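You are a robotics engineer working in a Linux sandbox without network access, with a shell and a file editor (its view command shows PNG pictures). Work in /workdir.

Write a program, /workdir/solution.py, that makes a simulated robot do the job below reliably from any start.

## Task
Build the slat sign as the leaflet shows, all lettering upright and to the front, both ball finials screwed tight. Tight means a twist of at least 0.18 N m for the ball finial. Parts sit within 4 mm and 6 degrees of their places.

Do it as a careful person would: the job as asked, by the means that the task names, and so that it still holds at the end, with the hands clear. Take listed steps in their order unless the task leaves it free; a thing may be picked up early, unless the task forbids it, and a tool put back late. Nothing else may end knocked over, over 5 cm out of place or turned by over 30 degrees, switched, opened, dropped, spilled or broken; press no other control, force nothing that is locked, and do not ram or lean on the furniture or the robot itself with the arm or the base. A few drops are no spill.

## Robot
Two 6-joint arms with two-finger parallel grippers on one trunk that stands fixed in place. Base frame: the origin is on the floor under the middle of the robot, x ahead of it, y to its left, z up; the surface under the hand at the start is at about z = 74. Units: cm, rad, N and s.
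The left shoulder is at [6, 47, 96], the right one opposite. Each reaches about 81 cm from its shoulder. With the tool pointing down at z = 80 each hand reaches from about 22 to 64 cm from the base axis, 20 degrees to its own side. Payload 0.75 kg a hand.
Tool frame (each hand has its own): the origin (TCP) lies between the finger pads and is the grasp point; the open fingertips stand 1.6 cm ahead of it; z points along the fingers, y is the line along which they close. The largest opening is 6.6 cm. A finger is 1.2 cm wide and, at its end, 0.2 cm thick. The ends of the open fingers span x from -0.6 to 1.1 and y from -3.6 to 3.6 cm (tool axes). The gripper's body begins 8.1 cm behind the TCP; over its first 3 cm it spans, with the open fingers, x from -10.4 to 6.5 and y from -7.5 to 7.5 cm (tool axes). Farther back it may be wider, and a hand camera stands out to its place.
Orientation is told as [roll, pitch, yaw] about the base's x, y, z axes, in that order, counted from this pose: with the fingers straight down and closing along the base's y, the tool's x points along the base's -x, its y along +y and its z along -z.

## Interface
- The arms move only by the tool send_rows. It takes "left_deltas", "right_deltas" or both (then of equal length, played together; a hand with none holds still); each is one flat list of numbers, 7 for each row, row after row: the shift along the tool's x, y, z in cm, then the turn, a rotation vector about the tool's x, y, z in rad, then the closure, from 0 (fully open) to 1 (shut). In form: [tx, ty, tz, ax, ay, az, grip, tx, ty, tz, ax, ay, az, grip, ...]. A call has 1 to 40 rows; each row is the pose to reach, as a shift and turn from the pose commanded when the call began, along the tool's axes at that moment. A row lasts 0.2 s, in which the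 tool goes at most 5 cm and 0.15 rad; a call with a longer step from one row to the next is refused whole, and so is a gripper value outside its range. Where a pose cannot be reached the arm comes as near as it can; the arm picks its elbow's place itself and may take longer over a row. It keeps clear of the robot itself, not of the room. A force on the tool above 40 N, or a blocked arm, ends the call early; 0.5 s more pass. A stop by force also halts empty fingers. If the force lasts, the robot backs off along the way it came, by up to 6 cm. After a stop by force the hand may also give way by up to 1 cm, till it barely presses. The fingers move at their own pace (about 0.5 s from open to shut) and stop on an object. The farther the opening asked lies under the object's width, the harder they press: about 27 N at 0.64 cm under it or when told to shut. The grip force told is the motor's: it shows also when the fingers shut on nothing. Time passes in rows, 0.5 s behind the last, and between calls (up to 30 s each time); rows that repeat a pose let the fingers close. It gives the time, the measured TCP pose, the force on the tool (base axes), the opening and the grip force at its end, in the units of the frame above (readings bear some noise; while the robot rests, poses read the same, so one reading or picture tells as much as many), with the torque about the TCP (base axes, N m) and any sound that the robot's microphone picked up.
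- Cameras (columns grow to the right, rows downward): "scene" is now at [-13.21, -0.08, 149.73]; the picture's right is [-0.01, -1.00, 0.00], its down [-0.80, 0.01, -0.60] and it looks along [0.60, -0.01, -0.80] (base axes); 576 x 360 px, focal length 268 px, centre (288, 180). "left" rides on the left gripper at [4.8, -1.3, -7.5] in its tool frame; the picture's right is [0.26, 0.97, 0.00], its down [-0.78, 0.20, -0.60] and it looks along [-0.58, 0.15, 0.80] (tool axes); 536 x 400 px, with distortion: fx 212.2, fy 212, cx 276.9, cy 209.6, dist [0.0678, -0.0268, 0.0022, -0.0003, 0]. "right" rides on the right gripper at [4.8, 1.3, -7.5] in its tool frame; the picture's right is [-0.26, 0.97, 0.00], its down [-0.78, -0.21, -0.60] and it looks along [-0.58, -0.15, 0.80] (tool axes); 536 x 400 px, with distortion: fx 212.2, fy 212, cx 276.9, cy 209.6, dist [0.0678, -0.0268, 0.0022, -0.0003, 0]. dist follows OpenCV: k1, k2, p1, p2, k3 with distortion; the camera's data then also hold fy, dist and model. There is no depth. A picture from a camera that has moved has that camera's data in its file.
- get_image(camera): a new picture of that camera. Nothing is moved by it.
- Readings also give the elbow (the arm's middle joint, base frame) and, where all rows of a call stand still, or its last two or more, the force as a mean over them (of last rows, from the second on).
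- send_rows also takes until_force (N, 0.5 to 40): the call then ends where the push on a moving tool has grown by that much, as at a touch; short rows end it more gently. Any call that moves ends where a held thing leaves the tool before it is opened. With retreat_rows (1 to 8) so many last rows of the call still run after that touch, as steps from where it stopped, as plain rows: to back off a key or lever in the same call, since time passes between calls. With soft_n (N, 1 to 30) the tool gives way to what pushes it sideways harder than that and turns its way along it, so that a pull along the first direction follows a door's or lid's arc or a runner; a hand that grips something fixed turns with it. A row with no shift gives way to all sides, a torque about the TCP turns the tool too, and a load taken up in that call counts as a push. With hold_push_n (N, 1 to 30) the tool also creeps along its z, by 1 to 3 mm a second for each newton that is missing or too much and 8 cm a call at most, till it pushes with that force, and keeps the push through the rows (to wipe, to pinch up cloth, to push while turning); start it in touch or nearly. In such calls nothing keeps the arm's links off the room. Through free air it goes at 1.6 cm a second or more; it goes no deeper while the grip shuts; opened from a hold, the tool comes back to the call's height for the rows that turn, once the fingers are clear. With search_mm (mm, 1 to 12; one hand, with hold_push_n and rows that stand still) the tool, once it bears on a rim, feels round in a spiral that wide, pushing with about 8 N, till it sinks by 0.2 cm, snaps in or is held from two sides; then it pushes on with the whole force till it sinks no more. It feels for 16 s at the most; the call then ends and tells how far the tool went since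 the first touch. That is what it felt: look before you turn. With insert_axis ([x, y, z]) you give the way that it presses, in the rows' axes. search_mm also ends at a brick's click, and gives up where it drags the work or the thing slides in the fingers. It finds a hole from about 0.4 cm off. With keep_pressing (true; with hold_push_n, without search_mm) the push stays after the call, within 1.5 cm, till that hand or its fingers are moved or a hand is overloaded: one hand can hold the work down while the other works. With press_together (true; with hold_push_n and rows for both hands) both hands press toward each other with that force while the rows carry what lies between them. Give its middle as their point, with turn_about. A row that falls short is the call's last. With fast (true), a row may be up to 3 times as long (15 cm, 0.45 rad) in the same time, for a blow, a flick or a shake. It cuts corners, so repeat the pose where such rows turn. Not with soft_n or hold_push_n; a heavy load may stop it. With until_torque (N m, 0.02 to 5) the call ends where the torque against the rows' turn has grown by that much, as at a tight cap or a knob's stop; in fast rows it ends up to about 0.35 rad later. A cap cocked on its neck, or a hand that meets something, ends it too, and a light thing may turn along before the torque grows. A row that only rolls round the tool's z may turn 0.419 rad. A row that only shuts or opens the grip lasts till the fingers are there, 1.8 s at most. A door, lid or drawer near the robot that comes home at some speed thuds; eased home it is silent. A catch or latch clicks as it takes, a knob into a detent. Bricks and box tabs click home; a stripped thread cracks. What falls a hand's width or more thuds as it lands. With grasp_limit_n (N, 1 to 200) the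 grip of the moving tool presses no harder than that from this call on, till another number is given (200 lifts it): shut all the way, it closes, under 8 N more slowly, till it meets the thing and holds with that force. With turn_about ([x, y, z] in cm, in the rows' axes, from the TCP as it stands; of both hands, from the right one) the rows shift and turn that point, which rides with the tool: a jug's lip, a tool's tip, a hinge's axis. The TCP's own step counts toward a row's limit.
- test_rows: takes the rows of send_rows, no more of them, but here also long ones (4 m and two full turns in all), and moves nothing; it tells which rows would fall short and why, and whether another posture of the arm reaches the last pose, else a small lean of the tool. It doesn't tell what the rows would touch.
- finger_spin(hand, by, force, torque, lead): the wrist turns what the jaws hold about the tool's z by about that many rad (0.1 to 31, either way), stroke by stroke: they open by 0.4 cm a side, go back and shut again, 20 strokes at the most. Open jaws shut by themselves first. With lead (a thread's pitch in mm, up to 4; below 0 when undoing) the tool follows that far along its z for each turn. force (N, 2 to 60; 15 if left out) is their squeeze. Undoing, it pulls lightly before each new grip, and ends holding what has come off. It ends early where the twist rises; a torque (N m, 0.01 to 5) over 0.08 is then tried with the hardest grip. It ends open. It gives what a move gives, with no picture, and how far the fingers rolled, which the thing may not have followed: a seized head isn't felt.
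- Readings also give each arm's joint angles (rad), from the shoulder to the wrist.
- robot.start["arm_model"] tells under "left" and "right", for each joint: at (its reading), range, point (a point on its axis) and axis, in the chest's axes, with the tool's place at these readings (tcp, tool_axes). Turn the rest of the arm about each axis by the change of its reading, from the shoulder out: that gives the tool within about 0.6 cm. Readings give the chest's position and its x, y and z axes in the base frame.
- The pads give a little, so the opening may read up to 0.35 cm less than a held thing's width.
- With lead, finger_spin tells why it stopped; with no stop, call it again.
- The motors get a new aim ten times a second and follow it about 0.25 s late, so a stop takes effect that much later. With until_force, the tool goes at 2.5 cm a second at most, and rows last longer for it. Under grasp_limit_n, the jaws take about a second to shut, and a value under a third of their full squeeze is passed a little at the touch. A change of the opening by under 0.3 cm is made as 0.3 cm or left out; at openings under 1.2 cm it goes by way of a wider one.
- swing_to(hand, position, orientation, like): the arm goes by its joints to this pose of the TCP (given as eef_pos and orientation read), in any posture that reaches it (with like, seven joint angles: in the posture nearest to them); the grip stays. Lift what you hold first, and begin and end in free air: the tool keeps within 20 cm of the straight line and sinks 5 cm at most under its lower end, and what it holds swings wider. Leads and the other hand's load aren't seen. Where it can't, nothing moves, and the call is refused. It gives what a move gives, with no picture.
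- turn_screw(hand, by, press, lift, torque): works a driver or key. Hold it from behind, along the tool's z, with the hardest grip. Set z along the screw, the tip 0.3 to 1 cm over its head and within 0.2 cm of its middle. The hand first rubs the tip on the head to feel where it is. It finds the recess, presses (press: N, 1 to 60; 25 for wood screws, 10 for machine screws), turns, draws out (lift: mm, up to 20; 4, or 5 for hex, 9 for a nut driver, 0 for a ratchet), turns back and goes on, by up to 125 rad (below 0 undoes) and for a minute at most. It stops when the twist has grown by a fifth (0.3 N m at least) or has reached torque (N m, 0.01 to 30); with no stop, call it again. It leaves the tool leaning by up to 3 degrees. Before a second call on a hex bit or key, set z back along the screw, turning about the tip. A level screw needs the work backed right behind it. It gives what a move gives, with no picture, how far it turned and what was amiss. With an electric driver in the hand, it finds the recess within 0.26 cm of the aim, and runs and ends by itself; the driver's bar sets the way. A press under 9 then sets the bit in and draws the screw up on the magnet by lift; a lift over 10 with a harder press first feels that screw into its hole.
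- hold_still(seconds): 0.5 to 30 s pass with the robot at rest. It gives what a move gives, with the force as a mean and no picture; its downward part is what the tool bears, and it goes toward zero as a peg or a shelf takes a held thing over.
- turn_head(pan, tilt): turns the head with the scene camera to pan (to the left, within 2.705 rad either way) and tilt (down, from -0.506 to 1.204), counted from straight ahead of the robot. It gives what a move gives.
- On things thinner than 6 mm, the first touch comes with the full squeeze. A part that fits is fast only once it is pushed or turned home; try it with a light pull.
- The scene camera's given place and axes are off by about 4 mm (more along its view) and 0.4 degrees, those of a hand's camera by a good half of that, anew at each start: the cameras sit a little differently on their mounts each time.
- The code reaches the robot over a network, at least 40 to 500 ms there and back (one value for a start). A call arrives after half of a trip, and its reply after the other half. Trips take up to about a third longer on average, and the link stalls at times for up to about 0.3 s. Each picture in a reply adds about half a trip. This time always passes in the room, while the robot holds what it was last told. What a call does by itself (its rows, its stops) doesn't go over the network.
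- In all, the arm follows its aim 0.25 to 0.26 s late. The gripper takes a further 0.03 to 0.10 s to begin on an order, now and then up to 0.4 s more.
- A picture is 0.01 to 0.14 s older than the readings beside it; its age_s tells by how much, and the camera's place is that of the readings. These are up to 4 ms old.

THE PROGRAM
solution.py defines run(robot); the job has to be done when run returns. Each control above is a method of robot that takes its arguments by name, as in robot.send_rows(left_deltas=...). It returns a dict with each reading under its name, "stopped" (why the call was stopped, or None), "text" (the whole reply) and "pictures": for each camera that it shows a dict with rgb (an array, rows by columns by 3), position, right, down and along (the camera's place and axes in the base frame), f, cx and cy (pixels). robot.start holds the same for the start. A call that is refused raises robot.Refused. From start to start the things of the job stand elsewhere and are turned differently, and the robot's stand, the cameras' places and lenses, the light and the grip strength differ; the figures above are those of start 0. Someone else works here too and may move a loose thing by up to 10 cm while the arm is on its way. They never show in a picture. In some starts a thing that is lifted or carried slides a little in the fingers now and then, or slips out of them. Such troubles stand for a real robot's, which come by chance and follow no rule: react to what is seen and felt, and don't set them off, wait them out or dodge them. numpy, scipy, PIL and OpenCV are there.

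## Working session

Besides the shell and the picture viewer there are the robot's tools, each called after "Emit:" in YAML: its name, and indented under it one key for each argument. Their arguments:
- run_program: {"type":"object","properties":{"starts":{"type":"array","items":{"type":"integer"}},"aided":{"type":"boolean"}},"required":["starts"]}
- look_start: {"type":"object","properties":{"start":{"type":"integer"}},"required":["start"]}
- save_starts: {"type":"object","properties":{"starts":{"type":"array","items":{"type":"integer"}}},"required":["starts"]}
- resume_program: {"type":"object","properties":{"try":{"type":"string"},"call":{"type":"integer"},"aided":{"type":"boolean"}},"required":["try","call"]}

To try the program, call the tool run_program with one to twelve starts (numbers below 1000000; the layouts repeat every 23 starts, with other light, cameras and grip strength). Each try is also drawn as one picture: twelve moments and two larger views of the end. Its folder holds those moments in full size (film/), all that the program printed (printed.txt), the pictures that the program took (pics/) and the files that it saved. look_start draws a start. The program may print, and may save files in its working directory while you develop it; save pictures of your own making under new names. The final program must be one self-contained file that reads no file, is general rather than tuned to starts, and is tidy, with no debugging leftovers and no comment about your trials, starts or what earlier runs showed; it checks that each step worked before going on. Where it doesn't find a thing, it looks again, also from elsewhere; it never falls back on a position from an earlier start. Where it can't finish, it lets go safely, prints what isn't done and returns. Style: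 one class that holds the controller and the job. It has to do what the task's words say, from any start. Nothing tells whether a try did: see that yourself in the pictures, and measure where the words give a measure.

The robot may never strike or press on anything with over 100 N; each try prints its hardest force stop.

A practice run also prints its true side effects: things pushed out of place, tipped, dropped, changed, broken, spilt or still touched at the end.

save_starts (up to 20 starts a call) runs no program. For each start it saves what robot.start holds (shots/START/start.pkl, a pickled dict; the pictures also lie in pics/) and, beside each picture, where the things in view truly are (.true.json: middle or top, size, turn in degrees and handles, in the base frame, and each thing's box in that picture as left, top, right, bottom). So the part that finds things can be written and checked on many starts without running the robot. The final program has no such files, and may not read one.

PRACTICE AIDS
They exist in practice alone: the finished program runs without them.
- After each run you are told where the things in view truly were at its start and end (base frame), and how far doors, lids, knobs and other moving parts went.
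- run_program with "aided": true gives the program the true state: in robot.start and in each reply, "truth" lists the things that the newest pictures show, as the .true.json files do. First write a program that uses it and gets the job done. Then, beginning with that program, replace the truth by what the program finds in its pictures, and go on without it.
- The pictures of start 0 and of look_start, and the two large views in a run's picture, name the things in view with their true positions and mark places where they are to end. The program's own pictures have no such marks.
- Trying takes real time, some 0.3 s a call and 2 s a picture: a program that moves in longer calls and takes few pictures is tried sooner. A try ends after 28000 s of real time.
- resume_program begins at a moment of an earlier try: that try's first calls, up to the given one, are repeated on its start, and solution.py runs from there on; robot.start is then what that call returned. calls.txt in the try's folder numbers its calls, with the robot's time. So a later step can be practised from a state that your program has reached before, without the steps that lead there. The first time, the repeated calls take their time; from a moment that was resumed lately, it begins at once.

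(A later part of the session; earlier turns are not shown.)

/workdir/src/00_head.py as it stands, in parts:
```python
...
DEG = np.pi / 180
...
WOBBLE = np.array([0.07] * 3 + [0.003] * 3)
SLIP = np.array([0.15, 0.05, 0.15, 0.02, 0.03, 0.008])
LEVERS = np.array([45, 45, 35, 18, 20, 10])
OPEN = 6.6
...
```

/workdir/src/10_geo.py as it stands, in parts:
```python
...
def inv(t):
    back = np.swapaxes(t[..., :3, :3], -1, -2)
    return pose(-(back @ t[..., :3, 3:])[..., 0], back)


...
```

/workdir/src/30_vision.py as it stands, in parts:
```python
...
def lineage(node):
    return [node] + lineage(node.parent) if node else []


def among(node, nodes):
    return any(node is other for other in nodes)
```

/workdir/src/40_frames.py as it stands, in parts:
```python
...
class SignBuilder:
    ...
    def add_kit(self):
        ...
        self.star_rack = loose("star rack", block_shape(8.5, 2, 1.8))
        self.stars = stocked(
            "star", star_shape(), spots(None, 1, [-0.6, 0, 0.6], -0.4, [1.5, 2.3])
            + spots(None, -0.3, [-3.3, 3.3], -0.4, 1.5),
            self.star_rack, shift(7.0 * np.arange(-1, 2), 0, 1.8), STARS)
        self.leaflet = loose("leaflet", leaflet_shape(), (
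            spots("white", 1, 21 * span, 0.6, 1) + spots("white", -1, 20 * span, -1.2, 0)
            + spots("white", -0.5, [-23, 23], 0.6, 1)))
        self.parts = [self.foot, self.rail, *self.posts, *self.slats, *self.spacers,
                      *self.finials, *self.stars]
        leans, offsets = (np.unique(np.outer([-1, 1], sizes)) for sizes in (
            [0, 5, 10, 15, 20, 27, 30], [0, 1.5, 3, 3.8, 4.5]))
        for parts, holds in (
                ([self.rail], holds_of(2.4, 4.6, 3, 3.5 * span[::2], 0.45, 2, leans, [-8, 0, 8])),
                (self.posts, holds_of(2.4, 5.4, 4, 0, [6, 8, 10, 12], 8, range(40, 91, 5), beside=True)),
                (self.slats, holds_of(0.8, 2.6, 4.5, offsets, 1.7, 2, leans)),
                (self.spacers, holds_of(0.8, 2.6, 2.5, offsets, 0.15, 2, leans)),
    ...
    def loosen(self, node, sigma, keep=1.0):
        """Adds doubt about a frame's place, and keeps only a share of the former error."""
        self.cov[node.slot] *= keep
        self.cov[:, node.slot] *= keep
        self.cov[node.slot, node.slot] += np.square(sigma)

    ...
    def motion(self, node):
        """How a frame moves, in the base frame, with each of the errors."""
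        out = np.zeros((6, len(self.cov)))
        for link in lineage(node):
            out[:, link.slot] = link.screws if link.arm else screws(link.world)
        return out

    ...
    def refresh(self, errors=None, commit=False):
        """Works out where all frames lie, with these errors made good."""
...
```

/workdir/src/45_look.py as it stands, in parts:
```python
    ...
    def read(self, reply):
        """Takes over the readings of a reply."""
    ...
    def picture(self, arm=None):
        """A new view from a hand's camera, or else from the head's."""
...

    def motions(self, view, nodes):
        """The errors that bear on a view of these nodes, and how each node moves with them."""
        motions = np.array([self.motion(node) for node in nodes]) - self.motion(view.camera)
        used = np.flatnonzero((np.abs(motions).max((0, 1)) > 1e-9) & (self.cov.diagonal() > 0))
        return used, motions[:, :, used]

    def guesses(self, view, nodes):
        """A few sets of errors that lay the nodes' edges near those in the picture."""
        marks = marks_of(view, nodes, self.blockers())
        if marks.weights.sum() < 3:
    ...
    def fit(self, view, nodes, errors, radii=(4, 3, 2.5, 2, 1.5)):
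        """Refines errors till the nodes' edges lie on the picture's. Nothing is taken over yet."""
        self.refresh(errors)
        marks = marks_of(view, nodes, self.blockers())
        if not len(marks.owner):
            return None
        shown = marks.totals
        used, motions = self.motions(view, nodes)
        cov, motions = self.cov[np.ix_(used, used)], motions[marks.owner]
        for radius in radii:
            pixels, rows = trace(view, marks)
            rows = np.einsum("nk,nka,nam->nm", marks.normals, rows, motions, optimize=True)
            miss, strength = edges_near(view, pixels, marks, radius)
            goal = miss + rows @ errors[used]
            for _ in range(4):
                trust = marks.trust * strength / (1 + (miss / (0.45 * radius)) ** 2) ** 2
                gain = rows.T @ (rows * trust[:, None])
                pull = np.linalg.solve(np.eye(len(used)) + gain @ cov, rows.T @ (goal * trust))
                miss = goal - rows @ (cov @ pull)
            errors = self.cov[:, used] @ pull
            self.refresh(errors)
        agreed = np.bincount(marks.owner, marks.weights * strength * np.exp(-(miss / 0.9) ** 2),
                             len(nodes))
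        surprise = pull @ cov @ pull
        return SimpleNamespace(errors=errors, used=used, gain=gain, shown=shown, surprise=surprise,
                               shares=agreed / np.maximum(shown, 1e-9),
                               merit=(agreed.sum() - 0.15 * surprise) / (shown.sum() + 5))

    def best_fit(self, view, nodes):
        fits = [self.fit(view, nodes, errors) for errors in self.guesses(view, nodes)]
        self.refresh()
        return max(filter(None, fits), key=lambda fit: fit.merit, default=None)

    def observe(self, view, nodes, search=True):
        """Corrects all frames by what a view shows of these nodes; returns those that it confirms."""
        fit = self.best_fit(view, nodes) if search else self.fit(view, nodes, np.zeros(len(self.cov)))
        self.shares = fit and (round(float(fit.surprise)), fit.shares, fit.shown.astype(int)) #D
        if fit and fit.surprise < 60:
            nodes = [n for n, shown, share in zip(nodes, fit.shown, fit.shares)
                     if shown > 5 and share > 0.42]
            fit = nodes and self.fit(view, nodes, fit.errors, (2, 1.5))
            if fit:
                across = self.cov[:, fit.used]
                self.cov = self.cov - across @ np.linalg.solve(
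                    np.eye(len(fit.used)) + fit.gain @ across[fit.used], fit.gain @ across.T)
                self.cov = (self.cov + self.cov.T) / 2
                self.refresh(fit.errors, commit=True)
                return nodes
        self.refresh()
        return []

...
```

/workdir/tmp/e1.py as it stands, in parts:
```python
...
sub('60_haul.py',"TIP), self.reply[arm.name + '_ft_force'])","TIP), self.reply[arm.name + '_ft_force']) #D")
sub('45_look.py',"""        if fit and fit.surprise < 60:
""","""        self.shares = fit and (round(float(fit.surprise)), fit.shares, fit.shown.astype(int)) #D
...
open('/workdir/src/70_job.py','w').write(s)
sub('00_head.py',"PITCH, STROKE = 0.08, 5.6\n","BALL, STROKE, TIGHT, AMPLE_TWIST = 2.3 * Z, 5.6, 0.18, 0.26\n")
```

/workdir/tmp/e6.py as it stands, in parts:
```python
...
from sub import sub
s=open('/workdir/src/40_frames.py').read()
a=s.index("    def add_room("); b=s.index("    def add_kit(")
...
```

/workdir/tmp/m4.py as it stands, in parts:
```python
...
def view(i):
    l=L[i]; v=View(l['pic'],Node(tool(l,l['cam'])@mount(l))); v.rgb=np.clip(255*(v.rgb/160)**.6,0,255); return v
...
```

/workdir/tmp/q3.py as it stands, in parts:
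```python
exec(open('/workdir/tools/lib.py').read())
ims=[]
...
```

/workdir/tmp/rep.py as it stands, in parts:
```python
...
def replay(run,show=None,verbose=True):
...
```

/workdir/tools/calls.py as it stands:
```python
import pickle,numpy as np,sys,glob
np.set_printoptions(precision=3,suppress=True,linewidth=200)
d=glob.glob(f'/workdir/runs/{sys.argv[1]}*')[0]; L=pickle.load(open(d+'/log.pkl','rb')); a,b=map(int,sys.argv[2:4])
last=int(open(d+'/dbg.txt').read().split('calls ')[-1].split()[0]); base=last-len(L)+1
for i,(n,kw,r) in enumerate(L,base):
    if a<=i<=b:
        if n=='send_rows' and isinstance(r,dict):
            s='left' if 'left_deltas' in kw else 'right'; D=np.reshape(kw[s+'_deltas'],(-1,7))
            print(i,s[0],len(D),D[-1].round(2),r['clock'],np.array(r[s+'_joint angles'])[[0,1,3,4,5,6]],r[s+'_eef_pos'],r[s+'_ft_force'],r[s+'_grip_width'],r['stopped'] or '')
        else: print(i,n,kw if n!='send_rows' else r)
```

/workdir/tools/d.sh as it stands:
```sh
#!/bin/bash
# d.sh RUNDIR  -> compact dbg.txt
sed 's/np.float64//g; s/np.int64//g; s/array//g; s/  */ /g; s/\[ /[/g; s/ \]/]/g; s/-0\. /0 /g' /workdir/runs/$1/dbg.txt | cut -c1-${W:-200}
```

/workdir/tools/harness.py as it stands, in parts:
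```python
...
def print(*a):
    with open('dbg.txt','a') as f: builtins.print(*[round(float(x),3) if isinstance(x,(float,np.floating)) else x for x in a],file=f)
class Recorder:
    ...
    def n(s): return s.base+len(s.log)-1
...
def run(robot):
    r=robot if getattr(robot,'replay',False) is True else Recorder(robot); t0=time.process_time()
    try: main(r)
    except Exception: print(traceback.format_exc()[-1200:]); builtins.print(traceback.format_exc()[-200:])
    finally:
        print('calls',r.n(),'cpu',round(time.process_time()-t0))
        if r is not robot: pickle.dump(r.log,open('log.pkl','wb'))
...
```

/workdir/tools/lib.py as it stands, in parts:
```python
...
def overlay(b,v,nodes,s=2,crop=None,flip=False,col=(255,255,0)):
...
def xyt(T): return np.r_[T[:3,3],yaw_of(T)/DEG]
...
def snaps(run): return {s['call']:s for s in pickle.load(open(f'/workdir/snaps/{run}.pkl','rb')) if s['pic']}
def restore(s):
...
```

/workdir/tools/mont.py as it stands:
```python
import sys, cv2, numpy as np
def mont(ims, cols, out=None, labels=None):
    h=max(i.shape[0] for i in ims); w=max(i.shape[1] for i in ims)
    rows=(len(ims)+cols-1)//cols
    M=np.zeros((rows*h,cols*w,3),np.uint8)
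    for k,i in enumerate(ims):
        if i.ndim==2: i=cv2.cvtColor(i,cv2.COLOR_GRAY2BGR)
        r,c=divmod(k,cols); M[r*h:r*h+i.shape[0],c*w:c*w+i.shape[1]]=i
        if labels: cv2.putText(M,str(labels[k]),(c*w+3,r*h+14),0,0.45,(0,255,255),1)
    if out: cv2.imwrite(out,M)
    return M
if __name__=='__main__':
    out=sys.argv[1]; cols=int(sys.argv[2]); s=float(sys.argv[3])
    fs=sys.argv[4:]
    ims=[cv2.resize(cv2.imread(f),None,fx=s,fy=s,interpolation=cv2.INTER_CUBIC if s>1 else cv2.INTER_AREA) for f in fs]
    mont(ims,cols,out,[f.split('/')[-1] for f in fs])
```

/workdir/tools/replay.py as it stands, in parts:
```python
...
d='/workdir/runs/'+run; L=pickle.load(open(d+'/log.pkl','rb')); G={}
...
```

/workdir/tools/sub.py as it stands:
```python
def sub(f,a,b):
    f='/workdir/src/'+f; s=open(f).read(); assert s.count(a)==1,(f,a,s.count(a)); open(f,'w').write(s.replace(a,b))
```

```bash
cd /workdir && cat > tmp/e7.py <<'E'
exec(open('/workdir/tools/lib.py').read())
S=snaps('040_start2'); D=np.repeat([1,1/DEG],3)
for c in S:
    if c>192: break
    b,v,N=restore(S[c]); arm=b.left if v.camera is b.left.camera else b.right
    f=b.best_fit(v,N); b.refresh(f.errors); A=xyt(b.foot.world); c0=inv(N[0].world)@v.camera.world; h0=[inv(n.world)@v.camera.world for n in N]; b.refresh()
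    for a in b.arms: b.loosen(a.hand,[.3]*3+[.012]*3)
    b.loosen(b.foot,[.3,.3,0,0,0,.02])
    g=b.best_fit(v,N); b.refresh(g.errors)
    print(c,arm.name[0],[n.name[:4] for n in N],f.shares,round(f.surprise),'| wide',g.shares,round(g.surprise),(inv(N[-1].world)@v.camera.world)[:3,3]-h0[-1][:3,3],'foot',A[[0,1,3]],'off',arm.offsets/DEG, 'base',arm.base.rest[:3,3])
E
python tmp/e7.py
```

```text
84 r ['foot'] [0.93] 2 | wide [0.93] 0 [-0.    0.04  0.  ] foot [  57.96   -4.2  -160.01] off [ 1.4   1.04 -1.11 -4.97  1.1  -0.1 ] base [  5.68 -47.    96.28]
86 r ['foot'] [0.92] 0 | wide [0.92] 0 [0.   0.01 0.01] foot [  57.96   -4.18 -159.99] off [ 1.4   0.84 -0.93 -4.94  1.08 -0.12] base [  5.73 -46.96  96.22]
95 r ['foot'] [0.8] 0 | wide [0.87] 0 [-0.06 -0.02 -0.01] foot [  57.96   -4.17 -159.95] off [ 1.38  0.83 -0.9  -4.91  1.06 -0.14] base [  5.74 -46.95  96.23]
97 r ['foot'] [0.85] 1 | wide [0.88] 0 [ 0.02  0.01 -0.02] foot [  53.44   -5.76 -160.31] off [ 1.37  0.85 -0.91 -4.9   1.07 -0.15] base [  5.74 -46.95  96.24]
99 r ['foot'] [0.87] 1 | wide [0.9] 0 [ 0.03  0.01 -0.02] foot [  48.68   -7.3  -160.8 ] off [ 1.39  0.85 -0.92 -4.9   1.07 -0.14] base [  5.73 -46.96  96.24]
101 r ['foot'] [0.87] 1 | wide [0.9] 1 [ 0.03  0.01 -0.03] foot [  43.69   -8.8  -161.38] off [ 1.4   0.85 -0.93 -4.91  1.06 -0.13] base [  5.72 -46.96  96.23]
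106 r ['foot'] [0.97] 2 | wide [0.97] 0 [ 0.05  0.03 -0.01] foot [  43.59   -8.94 -161.53] off [ 1.41  0.85 -0.94 -4.91  1.07 -0.12] base [  5.7  -46.97  96.22]
108 r ['foot'] [0.96] 0 | wide [0.96] 0 [ 0.05 -0.01 -0.01] foot [  43.59   -8.93 -161.51] off [ 1.45  0.79 -0.83 -4.89  0.99 -0.08] base [  5.74 -46.97  96.23]
116 r ['foot'] [0.97] 0 | wide [0.99] 0 [ 0.02 -0.01 -0.01] foot [  43.6    -8.93 -161.47] off [ 1.44  0.8  -0.83 -4.88  0.98 -0.09] base [  5.74 -46.97  96.23]
118 r ['foot'] [0.98] 1 | wide [0.99] 0 [ 0.03 -0.   -0.01] foot [  40.35   -8.95 -157.65] off [ 1.43  0.79 -0.82 -4.87  0.97 -0.11] base [  5.74 -46.96  96.23]
120 r ['foot'] [0.98] 0 | wide [0.98] 0 [ 0.02 -0.01 -0.  ] foot [  40.36   -7.38 -149.  ] off [ 1.44  0.8  -0.83 -4.87  0.95 -0.11] base [  5.73 -46.97  96.23]
122 r ['foot'] [0.97] 0 | wide [0.98] 0 [ 0.05 -0.03  0.  ] foot [  38.37   -5.4  -133.77] off [ 1.45  0.79 -0.82 -4.87  0.94 -0.11] base [  5.74 -46.97  96.23]
124 r ['foot'] [0.96] 0 | wide [0.97] 0 [ 0.08 -0.04  0.01] foot [  36.56   -4.73 -123.57] off [ 1.44  0.8  -0.83 -4.86  0.93 -0.11] base [  5.73 -46.97  96.23]
126 r ['foot'] [0.95] 0 | wide [0.97] 0 [ 0.06 -0.04  0.01] foot [  33.45   -4.77 -109.8 ] off [ 1.44  0.81 -0.83 -4.86  0.93 -0.12] base [  5.72 -46.97  96.23]
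128 r ['foot'] [0.94] 1 | wide [0.96] 0 [ 0.03 -0.04  0.01] foot [ 31.13  -2.5  -94.89] off [ 1.44  0.81 -0.84 -4.85  0.92 -0.12] base [  5.71 -46.98  96.23]
130 r ['foot'] [0.97] 0 | wide [0.98] 0 [ 0.06 -0.03  0.01] foot [ 30.98  -0.49 -93.82] off [ 1.46  0.83 -0.87 -4.84  0.92 -0.11] base [  5.7  -46.99  96.22]
137 l ['post', 'post'] [0.81 0.63] 11 | wide [0.82 0.66] 3 [-0.04 -0.04 -0.01] foot [ 31.03  -0.5  -93.88] off [-0.74 -0.03 -0.82  3.31  0.75 -0.16] base [ 5.9  47.26 95.79]
139 l ['post', 'post'] [0.87 0.76] 3 | wide [0.88 0.88] 1 [ 0.04  0.08 -0.05] foot [ 31.04  -0.5  -93.89] off [-0.68  0.35 -0.74  2.98  0.32  0.02] base [ 5.85 47.25 96.03]
147 l ['post'] [0.94] 0 | wide [0.94] 0 [0. 0. 0.] foot [ 31.04  -0.5  -93.89] off [-0.7   0.35 -0.68  2.99  0.27 -0.  ] base [ 5.86 47.23 96.06]
149 l ['post', 'foot'] [0.95 0.96] 1 | wide [0.95 0.96] 0 [-0.02 -0.02  0.04] foot [ 31.1   -0.53 -93.91] off [-0.7   0.35 -0.68  3.    0.27  0.01] base [ 5.86 47.23 96.06]
153 r ['post', 'foot'] [0.77 0.58] 4 | wide [0.75 0.69] 5 [-0.19 -0.1   0.5 ] foot [ 31.18  -0.6  -93.98] off [ 1.39  0.8  -0.8  -4.85  0.89 -0.12] base [  5.71 -46.95  96.22]
158 r ['post', 'foot'] [0.71 0.59] 2 | wide [0.72 0.7 ] 4 [-0.22 -0.07  0.47] foot [ 31.19  -0.61 -93.99] off [ 1.43  0.8  -0.64 -4.82  0.62 -0.11] base [  5.74 -46.98  96.3 ]
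160 r ['post', 'foot'] [0.71 0.59] 5 | wide [0.72 0.7 ] 7 [-0.24 -0.07  0.45] foot [ 31.2   -0.62 -93.99] off [ 1.43  0.8  -0.64 -4.83  0.6  -0.12] base [  5.73 -46.97  96.31]
162 r ['post', 'foot'] [0.37 0.62] 2 | wide [0.71 0.7 ] 4 [-0.1  -0.07  0.48] foot [ 31.21  -0.62 -93.98] off [ 1.42  0.8  -0.64 -4.84  0.59 -0.13] base [  5.73 -46.97  96.32]
171 r ['post', 'foot'] [0.61 0.6 ] 10 | wide [0.72 0.7 ] 4 [-0.13 -0.08  0.49] foot [ 31.18  -0.64 -94.04] off [ 1.42  0.8  -0.64 -4.84  0.58 -0.13] base [  5.73 -46.98  96.33]
175 r ['post', 'foot'] [0.66 0.61] 3 | wide [0.73 0.7 ] 3 [-0.17 -0.07  0.44] foot [ 31.18  -0.65 -94.06] off [ 1.44  0.8  -0.68 -4.83  0.6  -0.12] base [  5.73 -46.99  96.32]
177 r ['post', 'foot'] [0.71 0.6 ] 4 | wide [0.72 0.69] 5 [-0.21 -0.08  0.38] foot [ 31.18  -0.65 -94.06] off [ 1.44  0.81 -0.69 -4.83  0.6  -0.12] base [  5.72 -46.99  96.32]
180 r ['post', 'foot'] [0.8  0.67] 11 | wide [0.83 0.82] 4 [ 0.45  0.04 -0.08] foot [ 31.21  -0.66 -93.78] off [ 1.44  0.81 -0.69 -4.83  0.6  -0.12] base [  5.72 -46.99  96.33]
189 r ['post', 'foot'] [0.84 0.66] 1 | wide [0.87 0.82] 4 [ 0.32  0.03 -0.16] foot [ 31.21  -0.67 -93.76] off [ 1.33  0.77 -0.57 -4.84  0.45 -0.25] base [  5.69 -46.92  96.34]
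191 r ['post', 'foot'] [0.79 0.71] 3 | wide [0.82 0.83] 4 [ 0.29  0.05 -0.16] foot [ 31.21  -0.67 -93.75] off [ 1.33  0.76 -0.53 -4.85  0.43 -0.25] base [  5.69 -46.91  96.35]
```

```bash
cd /workdir && cp -r src old/src_ctx6 && python - <<'E'
exec(open('tools/sub.py').read())
sub('45_look.py','''    def motions(self, view, nodes):
        """The errors that bear on a view of these nodes, and how each node moves with them."""
        motions = np.array([self.motion(node) for node in nodes]) - self.motion(view.camera)
        used = np.flatnonzero((np.abs(motions).max((0, 1)) > 1e-9) & (self.cov.diagonal() > 0))
        return used, motions[:, :, used]

    def guesses(self, view, nodes):
        """A few sets of errors that lay the nodes' edges near those in the picture."""
''','''    def motions(self, view, nodes):
        """The errors that bear on a view of these nodes, and how each node moves with them."""
        motions = np.array([self.motion(node) for node in nodes]) - self.motion(view.camera)
        used = np.flatnonzero((np.abs(motions).max((0, 1)) > 1e-9) & (self.cov.diagonal() > 0))
        return used, motions[:, :, used]

    def guesses(self, view, nodes):
        """A few sets of errors that lay the nodes' edges near those in the picture."""
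''')
E
cat > tmp/e8.py <<'E'
exec(open('/workdir/tools/lib.py').read())
def suspects(b,nodes):
    out=[]
    for n in nodes:
        L=lineage(n); g=[a.grasp for a in b.arms if among(a.grasp,L)]
        fr,s=(g[0],[1.3,0,1.3,0,.15,0]) if g else (L[-1],[.8,.8,0,0,0,.05])
        if not any(fr is f for f,_ in out): out.append((fr,s))
    return out
def test(run,calls=None,thr=-1):
    S=snaps(run)
    for c in S:
        if calls and c not in calls: continue
        b,v,N=restore(S[c]); t=time.process_time()
        f=b.best_fit(v,N)
        if not f: continue
        for fr,s in suspects(b,N):
            own=[n for n in N if among(fr,lineage(n))]
            cov=b.cov; b.cov=np.zeros_like(cov); b.loosen(fr,s); b.refresh(f.errors); G=b.guesses(v,own); b.cov=b.cov+cov
            F=[x for x in (b.fit(v,N,f.errors+e) for e in G) if x]; b.cov=cov; b.refresh()
            if not F: continue
            g=max(F,key=lambda x:x.merit); k=[among(n,own) for n in N]
            gain=(g.shares*g.shown)[k].sum()/(g.shown[k].sum()+5)-(f.shares*f.shown)[k].sum()/(f.shown[k].sum()+5)
            if gain>thr: print(run,c,fr.name,[n.name[:4] for n in own],f.shown.astype(int),f.shares,'%.2f'%f.merit,'|',g.shares,'%.2f'%g.merit,'gain %.2f'%gain,(g.errors-f.errors)[fr.slot],'%.1fs'%(time.process_time()-t))
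if __name__=='__main__':
    test('040_start1',[254,256,260,262,267,269,275,284,312]); test('040_start8',[173,175,178,187,196]); test('040_start2',[149,153,158,180])
E
python tmp/e8.py
```

```text
040_start1 254 grasp ['gree'] [47] [0.76] 0.69 | [0.51] 0.47 gain -0.22 [-0.05 -0.    0.07 -0.    0.01 -0.  ] 0.3s
040_start1 256 grasp ['gree'] [49  0 44] [0.69 0.   0.75] 0.68 | [0.73 0.   0.74] 0.70 gain 0.04 [ 0.42 -0.05 -0.46 -0.02  0.03 -0.  ] 0.4s
040_start1 256 foot ['post', 'post'] [49  0 44] [0.69 0.   0.75] 0.68 | [0.73 0.   0.8 ] 0.75 gain 0.08 [ 0.12  0.1  -0.    0.    0.   -0.01] 0.6s
040_start1 260 grasp ['gree'] [116 137 138] [0.73 0.71 0.78] 0.73 | [0.82 0.71 0.78] 0.76 gain 0.09 [-0.24  0.01  0.1  -0.    0.   -0.  ] 1.0s
040_start1 260 foot ['post', 'post'] [116 137 138] [0.73 0.71 0.78] 0.73 | [0.73 0.71 0.78] 0.73 gain 0.00 [-0.04 -0.04 -0.   -0.    0.   -0.  ] 1.4s
040_start1 262 grasp ['gree'] [139 137 141] [0.69 0.7  0.79] 0.72 | [0.72 0.7  0.78] 0.73 gain 0.03 [-0.24 -0.    0.15 -0.    0.   -0.  ] 0.7s
040_start1 262 foot ['post', 'post'] [139 137 141] [0.69 0.7  0.79] 0.72 | [0.69 0.71 0.79] 0.72 gain 0.00 [-0. -0.  0.  0. -0. -0.] 1.1s
040_start1 267 grasp ['gree'] [112  95 139] [0.29 0.71 0.78] 0.59 | [0.42 0.7  0.87] 0.64 gain 0.12 [-1.17  0.01  0.17 -0.    0.06 -0.  ] 0.9s
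040_start1 267 foot ['post', 'post'] [112  95 139] [0.29 0.71 0.78] 0.59 | [0.28 0.72 0.78] 0.59 gain 0.00 [ 0.01 -0.01 -0.    0.    0.    0.  ] 1.2s
040_start1 269 grasp ['gree'] [127 138 141] [0.23 0.63 0.78] 0.55 | [0.3  0.72 0.78] 0.55 gain 0.07 [ 0.94 -0.01  3.25 -0.   -0.05 -0.  ] 0.9s
040_start1 269 foot ['post', 'post'] [127 138 141] [0.23 0.63 0.78] 0.55 | [0.24 0.65 0.78] 0.56 gain 0.01 [-0.02 -0.06 -0.    0.   -0.    0.  ] 1.3s
040_start1 275 grasp ['gree'] [128 137 142] [0.24 0.62 0.78] 0.55 | [0.35 0.71 0.81] 0.58 gain 0.11 [ 1.59  0.01  3.57  0.   -0.    0.  ] 0.9s
040_start1 275 foot ['post', 'post'] [128 137 142] [0.24 0.62 0.78] 0.55 | [0.22 0.62 0.78] 0.53 gain -0.00 [-0.   -0.01  0.    0.   -0.    0.  ] 1.3s
040_start1 284 grasp ['gree'] [ 55 159 174] [0.11 0.75 0.72] 0.63 | [0.17 0.78 0.74] 0.55 gain 0.06 [ 0.26 -0.05  4.21  0.02  0.07  0.  ] 1.1s
040_start1 284 foot ['post', 'post'] [ 55 159 174] [0.11 0.75 0.72] 0.63 | [0.1  0.75 0.73] 0.64 gain 0.01 [ 0.08 -0.17 -0.   -0.    0.    0.  ] 1.5s
040_start1 312 grasp ['gree'] [185 169  93] [0.28 0.69 0.71] 0.52 | [0.28 0.78 0.71] 0.55 gain -0.01 [ 3.8  -0.03  1.69 -0.02 -0.16 -0.  ] 1.0s
040_start1 312 foot ['post', 'post'] [185 169  93] [0.28 0.69 0.71] 0.52 | [0.29 0.7  0.71] 0.53 gain 0.01 [-0.04  0.01  0.    0.   -0.    0.  ] 1.4s
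040_start8 173 grasp ['post'] [83] [0.47] 0.44 | [0.79] 0.73 gain 0.30 [ 2.55 -0.02  1.26  0.    0.01 -0.  ] 0.4s
040_start8 175 grasp ['post'] [84  0] [0.47 0.  ] 0.44 | [0.78 0.  ] 0.72 gain 0.29 [2.56 0.   1.29 0.   0.   0.  ] 0.4s
040_start8 178 grasp ['post'] [260 224] [0.6  0.85] 0.70 | [0.82 0.85] 0.82 gain 0.21 [ 2.26  0.01  1.07  0.   -0.01 -0.01] 0.7s
040_start8 178 foot ['foot'] [260 224] [0.6  0.85] 0.70 | [0.59 0.83] 0.69 gain -0.02 [-0.04 -0.   -0.   -0.   -0.    0.  ] 1.0s
040_start8 187 grasp ['post'] [255 233] [0.27 0.82] 0.52 | [0.82 0.86] 0.83 gain 0.54 [ 2.02 -0.01  1.1   0.   -0.07  0.  ] 0.6s
040_start8 187 foot ['foot'] [255 233] [0.27 0.82] 0.52 | [0.27 0.82] 0.53 gain 0.00 [ 0.02 -0.02 -0.   -0.    0.    0.  ] 1.0s
040_start8 196 grasp ['post'] [254 230] [0.47 0.82] 0.63 | [0.8  0.85] 0.81 gain 0.32 [ 2.08 -0.01  1.11  0.   -0.03  0.  ] 0.7s
040_start8 196 foot ['foot'] [254 230] [0.47 0.82] 0.63 | [0.47 0.82] 0.63 gain -0.00 [ 0.02  0.01 -0.    0.    0.    0.  ] 1.0s
040_start2 149 grasp ['post'] [72 56] [0.95 0.96] 0.92 | [0.95 0.96] 0.92 gain -0.00 [ 0.   -0.    0.01  0.   -0.    0.  ] 0.6s
040_start2 149 foot ['foot'] [72 56] [0.95 0.96] 0.92 | [0.95 0.96] 0.92 gain 0.00 [ 0.05  0.02 -0.    0.    0.   -0.  ] 0.7s
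040_start2 153 grasp ['post'] [393 454] [0.77 0.58] 0.66 | [0.76 0.59] 0.66 gain -0.00 [ 0.05  0.01 -0.1  -0.    0.   -0.  ] 0.9s
040_start2 153 foot ['foot'] [393 454] [0.77 0.58] 0.66 | [0.76 0.59] 0.67 gain 0.01 [ 0.04  0.17  0.    0.   -0.   -0.  ] 1.4s
040_start2 158 grasp ['post'] [385 445] [0.71 0.59] 0.64 | [0.71 0.59] 0.64 gain -0.00 [ 0.07 -0.    0.15  0.    0.    0.  ] 0.7s
040_start2 158 foot ['foot'] [385 445] [0.71 0.59] 0.64 | [0.71 0.59] 0.64 gain 0.00 [ 0.01  0.01  0.   -0.   -0.   -0.  ] 1.2s
040_start2 180 grasp ['post'] [104 167] [0.8  0.67] 0.70 | [0.82 0.68] 0.72 gain 0.01 [-0.09 -0.    0.1  -0.   -0.01  0.  ] 0.7s
040_start2 180 foot ['foot'] [104 167] [0.8  0.67] 0.70 | [0.8  0.74] 0.75 gain 0.08 [-0.8  -0.19  0.    0.   -0.    0.01] 1.1s
```

```bash
cd /workdir
python tools/calls.py 040_start8 166 175 | cut -c1-200; python tools/mont.py tmp/m.png 2 0.7 runs/040_start8/v0165.jpg runs/040_start8/v0173.jpg; for s in 1 2 5 6 7 8 9 11 12 13 14 15; do echo "$s: $(tools/d.sh 040_start$s | grep 'held' | grep -v STOPPED | sed 's/.*held //; s/\[.*\] (/(/' | sed 's/, (\[[0-9]*\]))//; s/[()\[]//g; s/\]//g' | tr '\n' ';')"; done
```

```text
166 l 9 [-0.15 -0.05  1.95  0.    0.    0.    0.18] 384.3 [ 0.803  0.962  0.894 -1.276  0.787  1.56 ] [63.76, 6.65, 91.93] [-5.1, 5.4, -0.9] 5.4 
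167 l 5 [ 0.01 -0.02  0.05  0.    0.    0.    0.18] 386.0 [ 0.803  0.969  0.89  -1.278  0.787  1.564] [63.82, 6.62, 91.71] [-4.2, 3.5, -0.5] 5.4 
168 l 5 [-0.01 -0.02  0.02  0.    0.    0.    0.18] 387.6 [ 0.803  0.97   0.887 -1.278  0.787  1.562] [63.87, 6.59, 91.63] [-1.2, 1.0, -0.5] 5.4 
169 l 9 [-0.    0.09  1.96  0.    0.    0.    0.18] 390.1 [ 0.78   1.051  0.754 -1.227  0.78   1.482] [65.73, 6.51, 90.97] [4.5, -4.0, -0.7] 5.4 
170 l 5 [-0.01  0.05  0.01  0.    0.    0.    0.18] 391.8 [ 0.777  1.049  0.757 -1.222  0.778  1.473] [65.82, 6.77, 90.78] [1.3, -1.9, -0.9] 5.4 
171 l 2 [0. 0. 0. 0. 0. 0. 1.] 393.2 [ 0.777  1.049  0.756 -1.222  0.782  1.475] [65.82, 6.84, 90.85] [-2.5, 2.8, 0.2] 2.3 
172 l 10 [-3.78  0.28 -1.5   0.    0.    0.    1.  ] 395.9 [ 0.773  1.004  0.721 -1.136  0.817  1.354] [65.85, 7.07, 94.32] [5.8, -5.3, -2.0] 2.3 
173 get_image {'camera': 'left'}
174 l 23 [ 15.23 -16.91 -35.08   0.13   0.03   0.05   1.  ] 401.5 [ 1.489  0.848  0.953 -1.232  1.299  1.726] [29.0, -10.72, 97.06] [1.8, -4.8, 10.0] 2.3 
175 get_image {'camera': 'left'}
1: 2.35 2, 0.75;2.65 2, 0.74;2.31 2, 0.87;3.3 3, 0.8;0.71 1, 0.64;0.71 0, 0.76;
2: 2.33 1, 0.76;2.54 5, 0.58;2.61 1, 0.77;2.35 0, 0.94;
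5: 2.33 1, 0.79;2.47 1, 0.63;2.57 2, 0.63;2.3 2, 0.86;2.3 0, 0.93;0.67 1, 0.74;0.67 0, 0.77;0.67 2, 0.78;0.67 0, 0.89;0.67 1, 0.73;
6: 2.34 1, 0.85;2.63 1, 0.59;2.6 0, 0.72;2.3 1, 0.97;3.27 2, 0.84;0.68 0, 0.85;0.68 0, 0.92;0.68 0, 0.91;0.68 0, 0.89;0.68 0, 0.84;0.68 0, 0.78;0.68 0, 0.77;0.68 1, 0.86;0.68 0, 0.75;0.68 0, 0.72;2.32 5, 0.87;2.63 1, 0.69;2.64 1, 0.66;0.72 2, 0.87;0.68 3, 0.77;0.68 2, 0.84;
7: 2.35 1, 0.77;2.65 1, 0.7;2.62 1, 0.65;
8: 2.35 3, 0.79;2.38 1, 0.58;2.3 1, 0.76;2.3 3, 0.47;0.67 0, 0.82;
9: 2.32 1, 0.87;2.58 1, 0.81;2.6 0, 0.68;2.3 2, 0.83;2.3 1, 0.77;0.68 1, 0.79;0.68 1, 0.9;0.68 1, 0.92;0.68 0, 0.89;0.68 1, 0.77;
11: 2.31 1, 0.85;2.48 4, 0.67;or arm.width > arm.held.holds.widths.min - 0.55, "a part slipped out";
12: 2.33 5, 0.66;2.6 3, 0.5;2.62 1, 0.74;2.3 1, 0.85;2.3 1, 0.95;0.7 1, 0.74;0.7 0, 0.94;0.7 1, 0.8;0.7 0, 0.87;0.7 1, 0.75;
13: 2.29 1, 0.75;2.63 1, 0.77;2.5 2, 0.61;2.3 0, 0.93;2.3 0, 0.95;0.68 0, 0.74;0.68 0, 0.95;0.68 0, 0.89;0.68 0, 0.92;0.68 0, 0.76;0.68 0, 0.8;0.68 0, 0.73;0.68 1, 0.92;0.68 0, 0.75;0.68 0, 0.98;2.32 1, 0.85;2.59 0, 0.84;2.63 2, 0.75;0.7 0, 0.79;0.7 0, 0.72;0.68 0, 0.84;
14: 2.33 1, 0.84;2.47 4, 0.66;2.6 1, 0.72;
15: 2.35 1, 0.81;2.61 1, 0.53;2.49 2, 0.59;2.33 1, 0.81;2.31 0, 0.87;0.7 2, 0.69;0.7 1, 0.73;0.69 1, 0.81;0.69 0, 0.77;0.69 1, 0.72;0.7 1, 0.67;0.7 1, 0.75;0.7 0, 0.74;0.7 1, 0.72;0.7 0, 0.71;2.37 0, 0.65;2.62 1, 0.64;2.64 1, 0.66;0.7 1, 0.79;0.7 1, 0.76;0.72 2, 0.78;
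```

View /workdir/tmp/m.png

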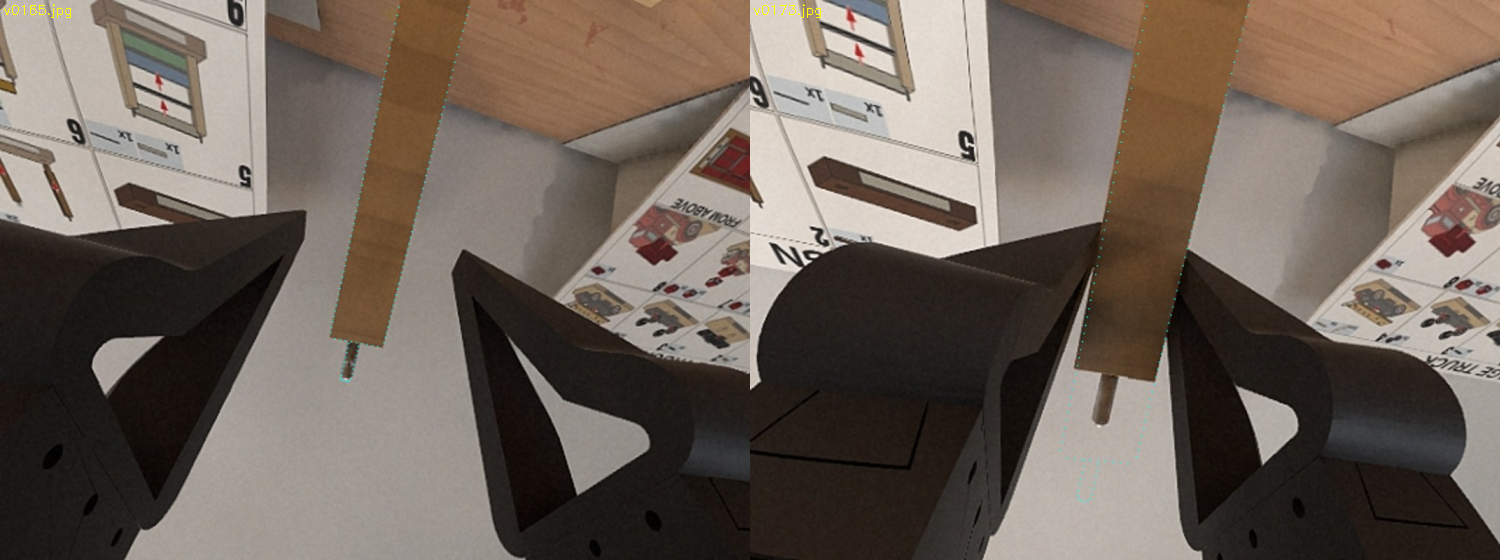

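```bash
cd /workdir && python - <<'E'
exec(open('tools/sub.py').read())
sub('45_look.py','''        return SimpleNamespace(errors=errors, used=used, gain=gain, shown=shown, surprise=surprise,
                               shares=agreed / np.maximum(shown, 1e-9),
                               merit=(agreed.sum() - 0.15 * surprise) / (shown.sum() + 5))
''','''        return SimpleNamespace(errors=errors, used=used, gain=gain, pull=pull, surprise=surprise,
                               shown=shown, shares=agreed / (shown + 2),
                               merit=(agreed.sum() - 0.15 * surprise) / (shown.sum() + 5))
''')
sub('45_look.py','''    def observe(self, view, nodes, search=True):
        """Corrects all frames by what a view shows of these nodes; returns those that it confirms."""
        fit = self.best_fit(view, nodes) if search else self.fit(view, nodes, np.zeros(len(self.cov)))
''','''    def suspect(self, view, nodes, fit, frames, part=None, pivot=0.0):
        """Tries whether these (frame, sigma) are far off. If that fits clearly better, they are loosened.

        For a part in a hand, that part alone is sought, from this far turned between the pads.
        """
        cov, start = self.cov, np.zeros(len(self.cov))
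        self.cov = np.zeros_like(cov)
        for frame, sigma in frames:
            self.loosen(frame, sigma)
        extra = self.cov
        if part:
            start += fit.errors
            start[part.parent.slot[4]] += pivot
        self.refresh(start)
        self.cov = extra if part else cov + extra
        guesses = self.guesses(view, [part] if part else nodes)
        self.cov = cov + extra
        fits = [self.fit(view, nodes, start + errors) for errors in guesses]
        bold, self.cov = max(filter(None, fits), key=lambda fit: fit.merit, default=fit), cov
        if bold.merit > fit.merit + 0.01 and (bold.shares - fit.shares).max() > 0.07:
            print('   suspect', [f.name for f, _ in frames], pivot, fit.shown.astype(int), fit.shares, bold.shares, [(bold.errors - fit.errors)[f.slot] for f, _ in frames]) #D
            self.cov[bold.used, bold.used] += (1.5 * extra.diagonal()[bold.used] * bold.pull) ** 2
            fit = self.fit(view, nodes, bold.errors, (2, 1.5)) or fit
        self.refresh()
        return fit

    def wary_fit(self, view, nodes):
        """The best fit, also if a part has slid in a hand, a thing was nudged or an arm has strayed."""
        fit = self.best_fit(view, nodes)
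        for k, part in enumerate(nodes):
            for pivot, poor in ((0, 0.85), (-0.3, 0.55), (0.3, 0.55), (-0.6, 0.5), (0.6, 0.5)):
                if fit and any(part is arm.held for arm in self.arms) and fit.shares[k] < poor:
                    fit = self.suspect(view, nodes, fit, [(part.parent, SLIDE)], part, pivot)
        if fit and (fit.shares[fit.shown > 20] < 0.75).any():
            roots = [node for node in self.parts + self.racks if node.parent is None
                     and any(among(node, lineage(other)) for other in nodes)]
            fit = self.suspect(view, nodes, fit, [(arm.hand, 4 * WOBBLE) for arm in self.arms]
                               + [(root, NUDGE) for root in roots])
        return fit

    def observe(self, view, nodes, search=True):
        """Corrects all frames by what a view shows of these nodes; returns those that it confirms."""
        fit = self.wary_fit(view, nodes) if search else self.fit(view, nodes, np.zeros(len(self.cov)))
''')
sub('00_head.py','''LEVERS =''','''SLIDE = np.array([1.3, 0, 1.3, 0, 0.2, 0])
NUDGE = np.array([0.3, 0.3, 0, 0, 0, 0.02])
LEVERS =''')
sub('40_frames.py','''        self.parts = [self.foot''','''        self.racks = [self.post_rack, self.slat_rack, self.spacer_rack, self.star_rack]
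        self.parts = [self.foot''')
E
cat > tmp/e8.py <<'E'
exec(open('/workdir/tools/lib.py').read())
import builtins
def test(run,calls=None,ims=None):
    S=snaps(run); t=time.process_time(); n=0
    for c in S:
        if calls and c not in calls: continue
        b,v,N=restore(S[c]); n+=1
        globals()['print']=lambda *a: builtins.print(run[4:],c,[n.name[:4] for n in N],*[' '.join(map(str,x)) if isinstance(x,list) else x for x in a[1:]])
        b.observe(v,N)
        if ims is not None: ims.append(overlay(b,v,N,1.5))
    builtins.print(run,n,'%.1f s each'%((time.process_time()-t)/n))
if __name__=='__main__':
    I=[]
    test('040_start1',[254,256,260,262,267,269,275,284,312],I); test('040_start8',[173,175,178,187],I); test('040_start2',[149,153,158,180],I)
    mont([I[k] for k in (2,3,4,5,7,8,11,14,16)],3,'tmp/m.png')
E
python tmp/e8.py
```

```text
start1 260 ['gree', 'post', 'post'] grasp 0 [116 137 138] [0.71 0.7  0.77] [0.82 0.7  0.77] [-0.24  0.01  0.1  -0.    0.   -0.  ]
start1 262 ['gree', 'post', 'post'] hand hand foot 0.0 [139 137 141] [0.68 0.69 0.78] [0.77 0.7  0.78] [-0.13  0.02  0.13 -0.01  0.   -0.  ] [-0.03 -0.11  0.02 -0.    0.    0.  ] [-0.08  0.01 -0.    0.    0.   -0.01]
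start1 267 ['gree', 'post', 'post'] grasp 0 [112  95 139] [0.28 0.7  0.77] [0.39 0.71 0.81] [-0.96  0.01  0.03 -0.    0.06 -0.  ]
start1 267 ['gree', 'post', 'post'] grasp -0.3 [114 109 125] [0.37 0.72 0.81] [0.74 0.68 0.76] [ 0.66  0.02 -0.2  -0.   -0.49  0.  ]
start1 269 ['gree', 'post', 'post'] grasp 0 [127 138 141] [0.23 0.63 0.77] [0.33 0.69 0.8 ] [ 1.32 -0.    4.04 -0.01 -0.04 -0.  ]
start1 275 ['gree', 'post', 'post'] grasp 0 [128 137 142] [0.24 0.61 0.76] [0.34 0.69 0.8 ] [ 1.61  0.01  3.56  0.   -0.    0.  ]
start1 275 ['gree', 'post', 'post'] grasp -0.6 [180 112 128] [0.35 0.7  0.81] [0.66 0.68 0.76] [-1.88 -0.01 -3.59  0.   -0.33 -0.  ]
start1 284 ['gree', 'post', 'post'] grasp -0.3 [ 55 159 174] [0.11 0.74 0.71] [0.78 0.8  0.71] [-0.61 -0.1   0.16  0.   -0.38  0.01]
start1 312 ['gree', 'post', 'post'] grasp 0 [185 169  93] [0.28 0.69 0.7 ] [0.29 0.77 0.7 ] [ 3.28 -0.04  2.22 -0.03 -0.06 -0.  ]
start1 312 ['gree', 'post', 'post'] grasp -0.3 [178 129  94] [0.31 0.79 0.69] [0.56 0.78 0.7 ] [-0.92  0.03 -2.65  0.03 -0.3   0.01]
040_start1 9 2.2 s each
start8 173 ['post'] grasp 0 [83] [0.46] [0.77] [ 2.55 -0.02  1.26  0.    0.01 -0.  ]
start8 175 ['post', 'foot'] grasp 0 [84  0] [0.45 0.  ] [0.76 0.  ] [ 2.59 -0.    1.27 -0.    0.   -0.  ]
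start8 178 ['post', 'foot'] grasp 0 [260 224] [0.6  0.84] [0.8  0.85] [ 2.25  0.01  1.07  0.01 -0.01 -0.01]
start8 187 ['post', 'foot'] grasp 0 [255 233] [0.27 0.81] [0.82 0.85] [ 2.02 -0.01  1.1   0.   -0.07  0.  ]
040_start8 4 0.7 s each
start2 153 ['post', 'foot'] hand hand foot 0.0 [393 454] [0.76 0.58] [0.74 0.68] [ 0.07  0.02 -0.11  0.    0.    0.  ] [-0.16  0.08 -0.31 -0.01  0.01  0.  ] [ 0.15  0.06 -0.    0.   -0.   -0.  ]
start2 158 ['post', 'foot'] hand hand foot 0.0 [385 445] [0.71 0.59] [0.72 0.7 ] [-0.07 -0.12 -0.14  0.    0.    0.  ] [-0.27  0.08 -0.22 -0.    0.01  0.  ] [ 0.12  0.12  0.    0.   -0.    0.  ]
start2 180 ['post', 'foot'] hand hand foot 0.0 [104 167] [0.79 0.66] [0.79 0.81] [ 0.02  0.04  0.28 -0.   -0.01 -0.  ] [-0.24 -0.07  0.05  0.   -0.01  0.  ] [-0.3  -0.09 -0.    0.   -0.   -0.  ]
040_start2 4 1.2 s each
```

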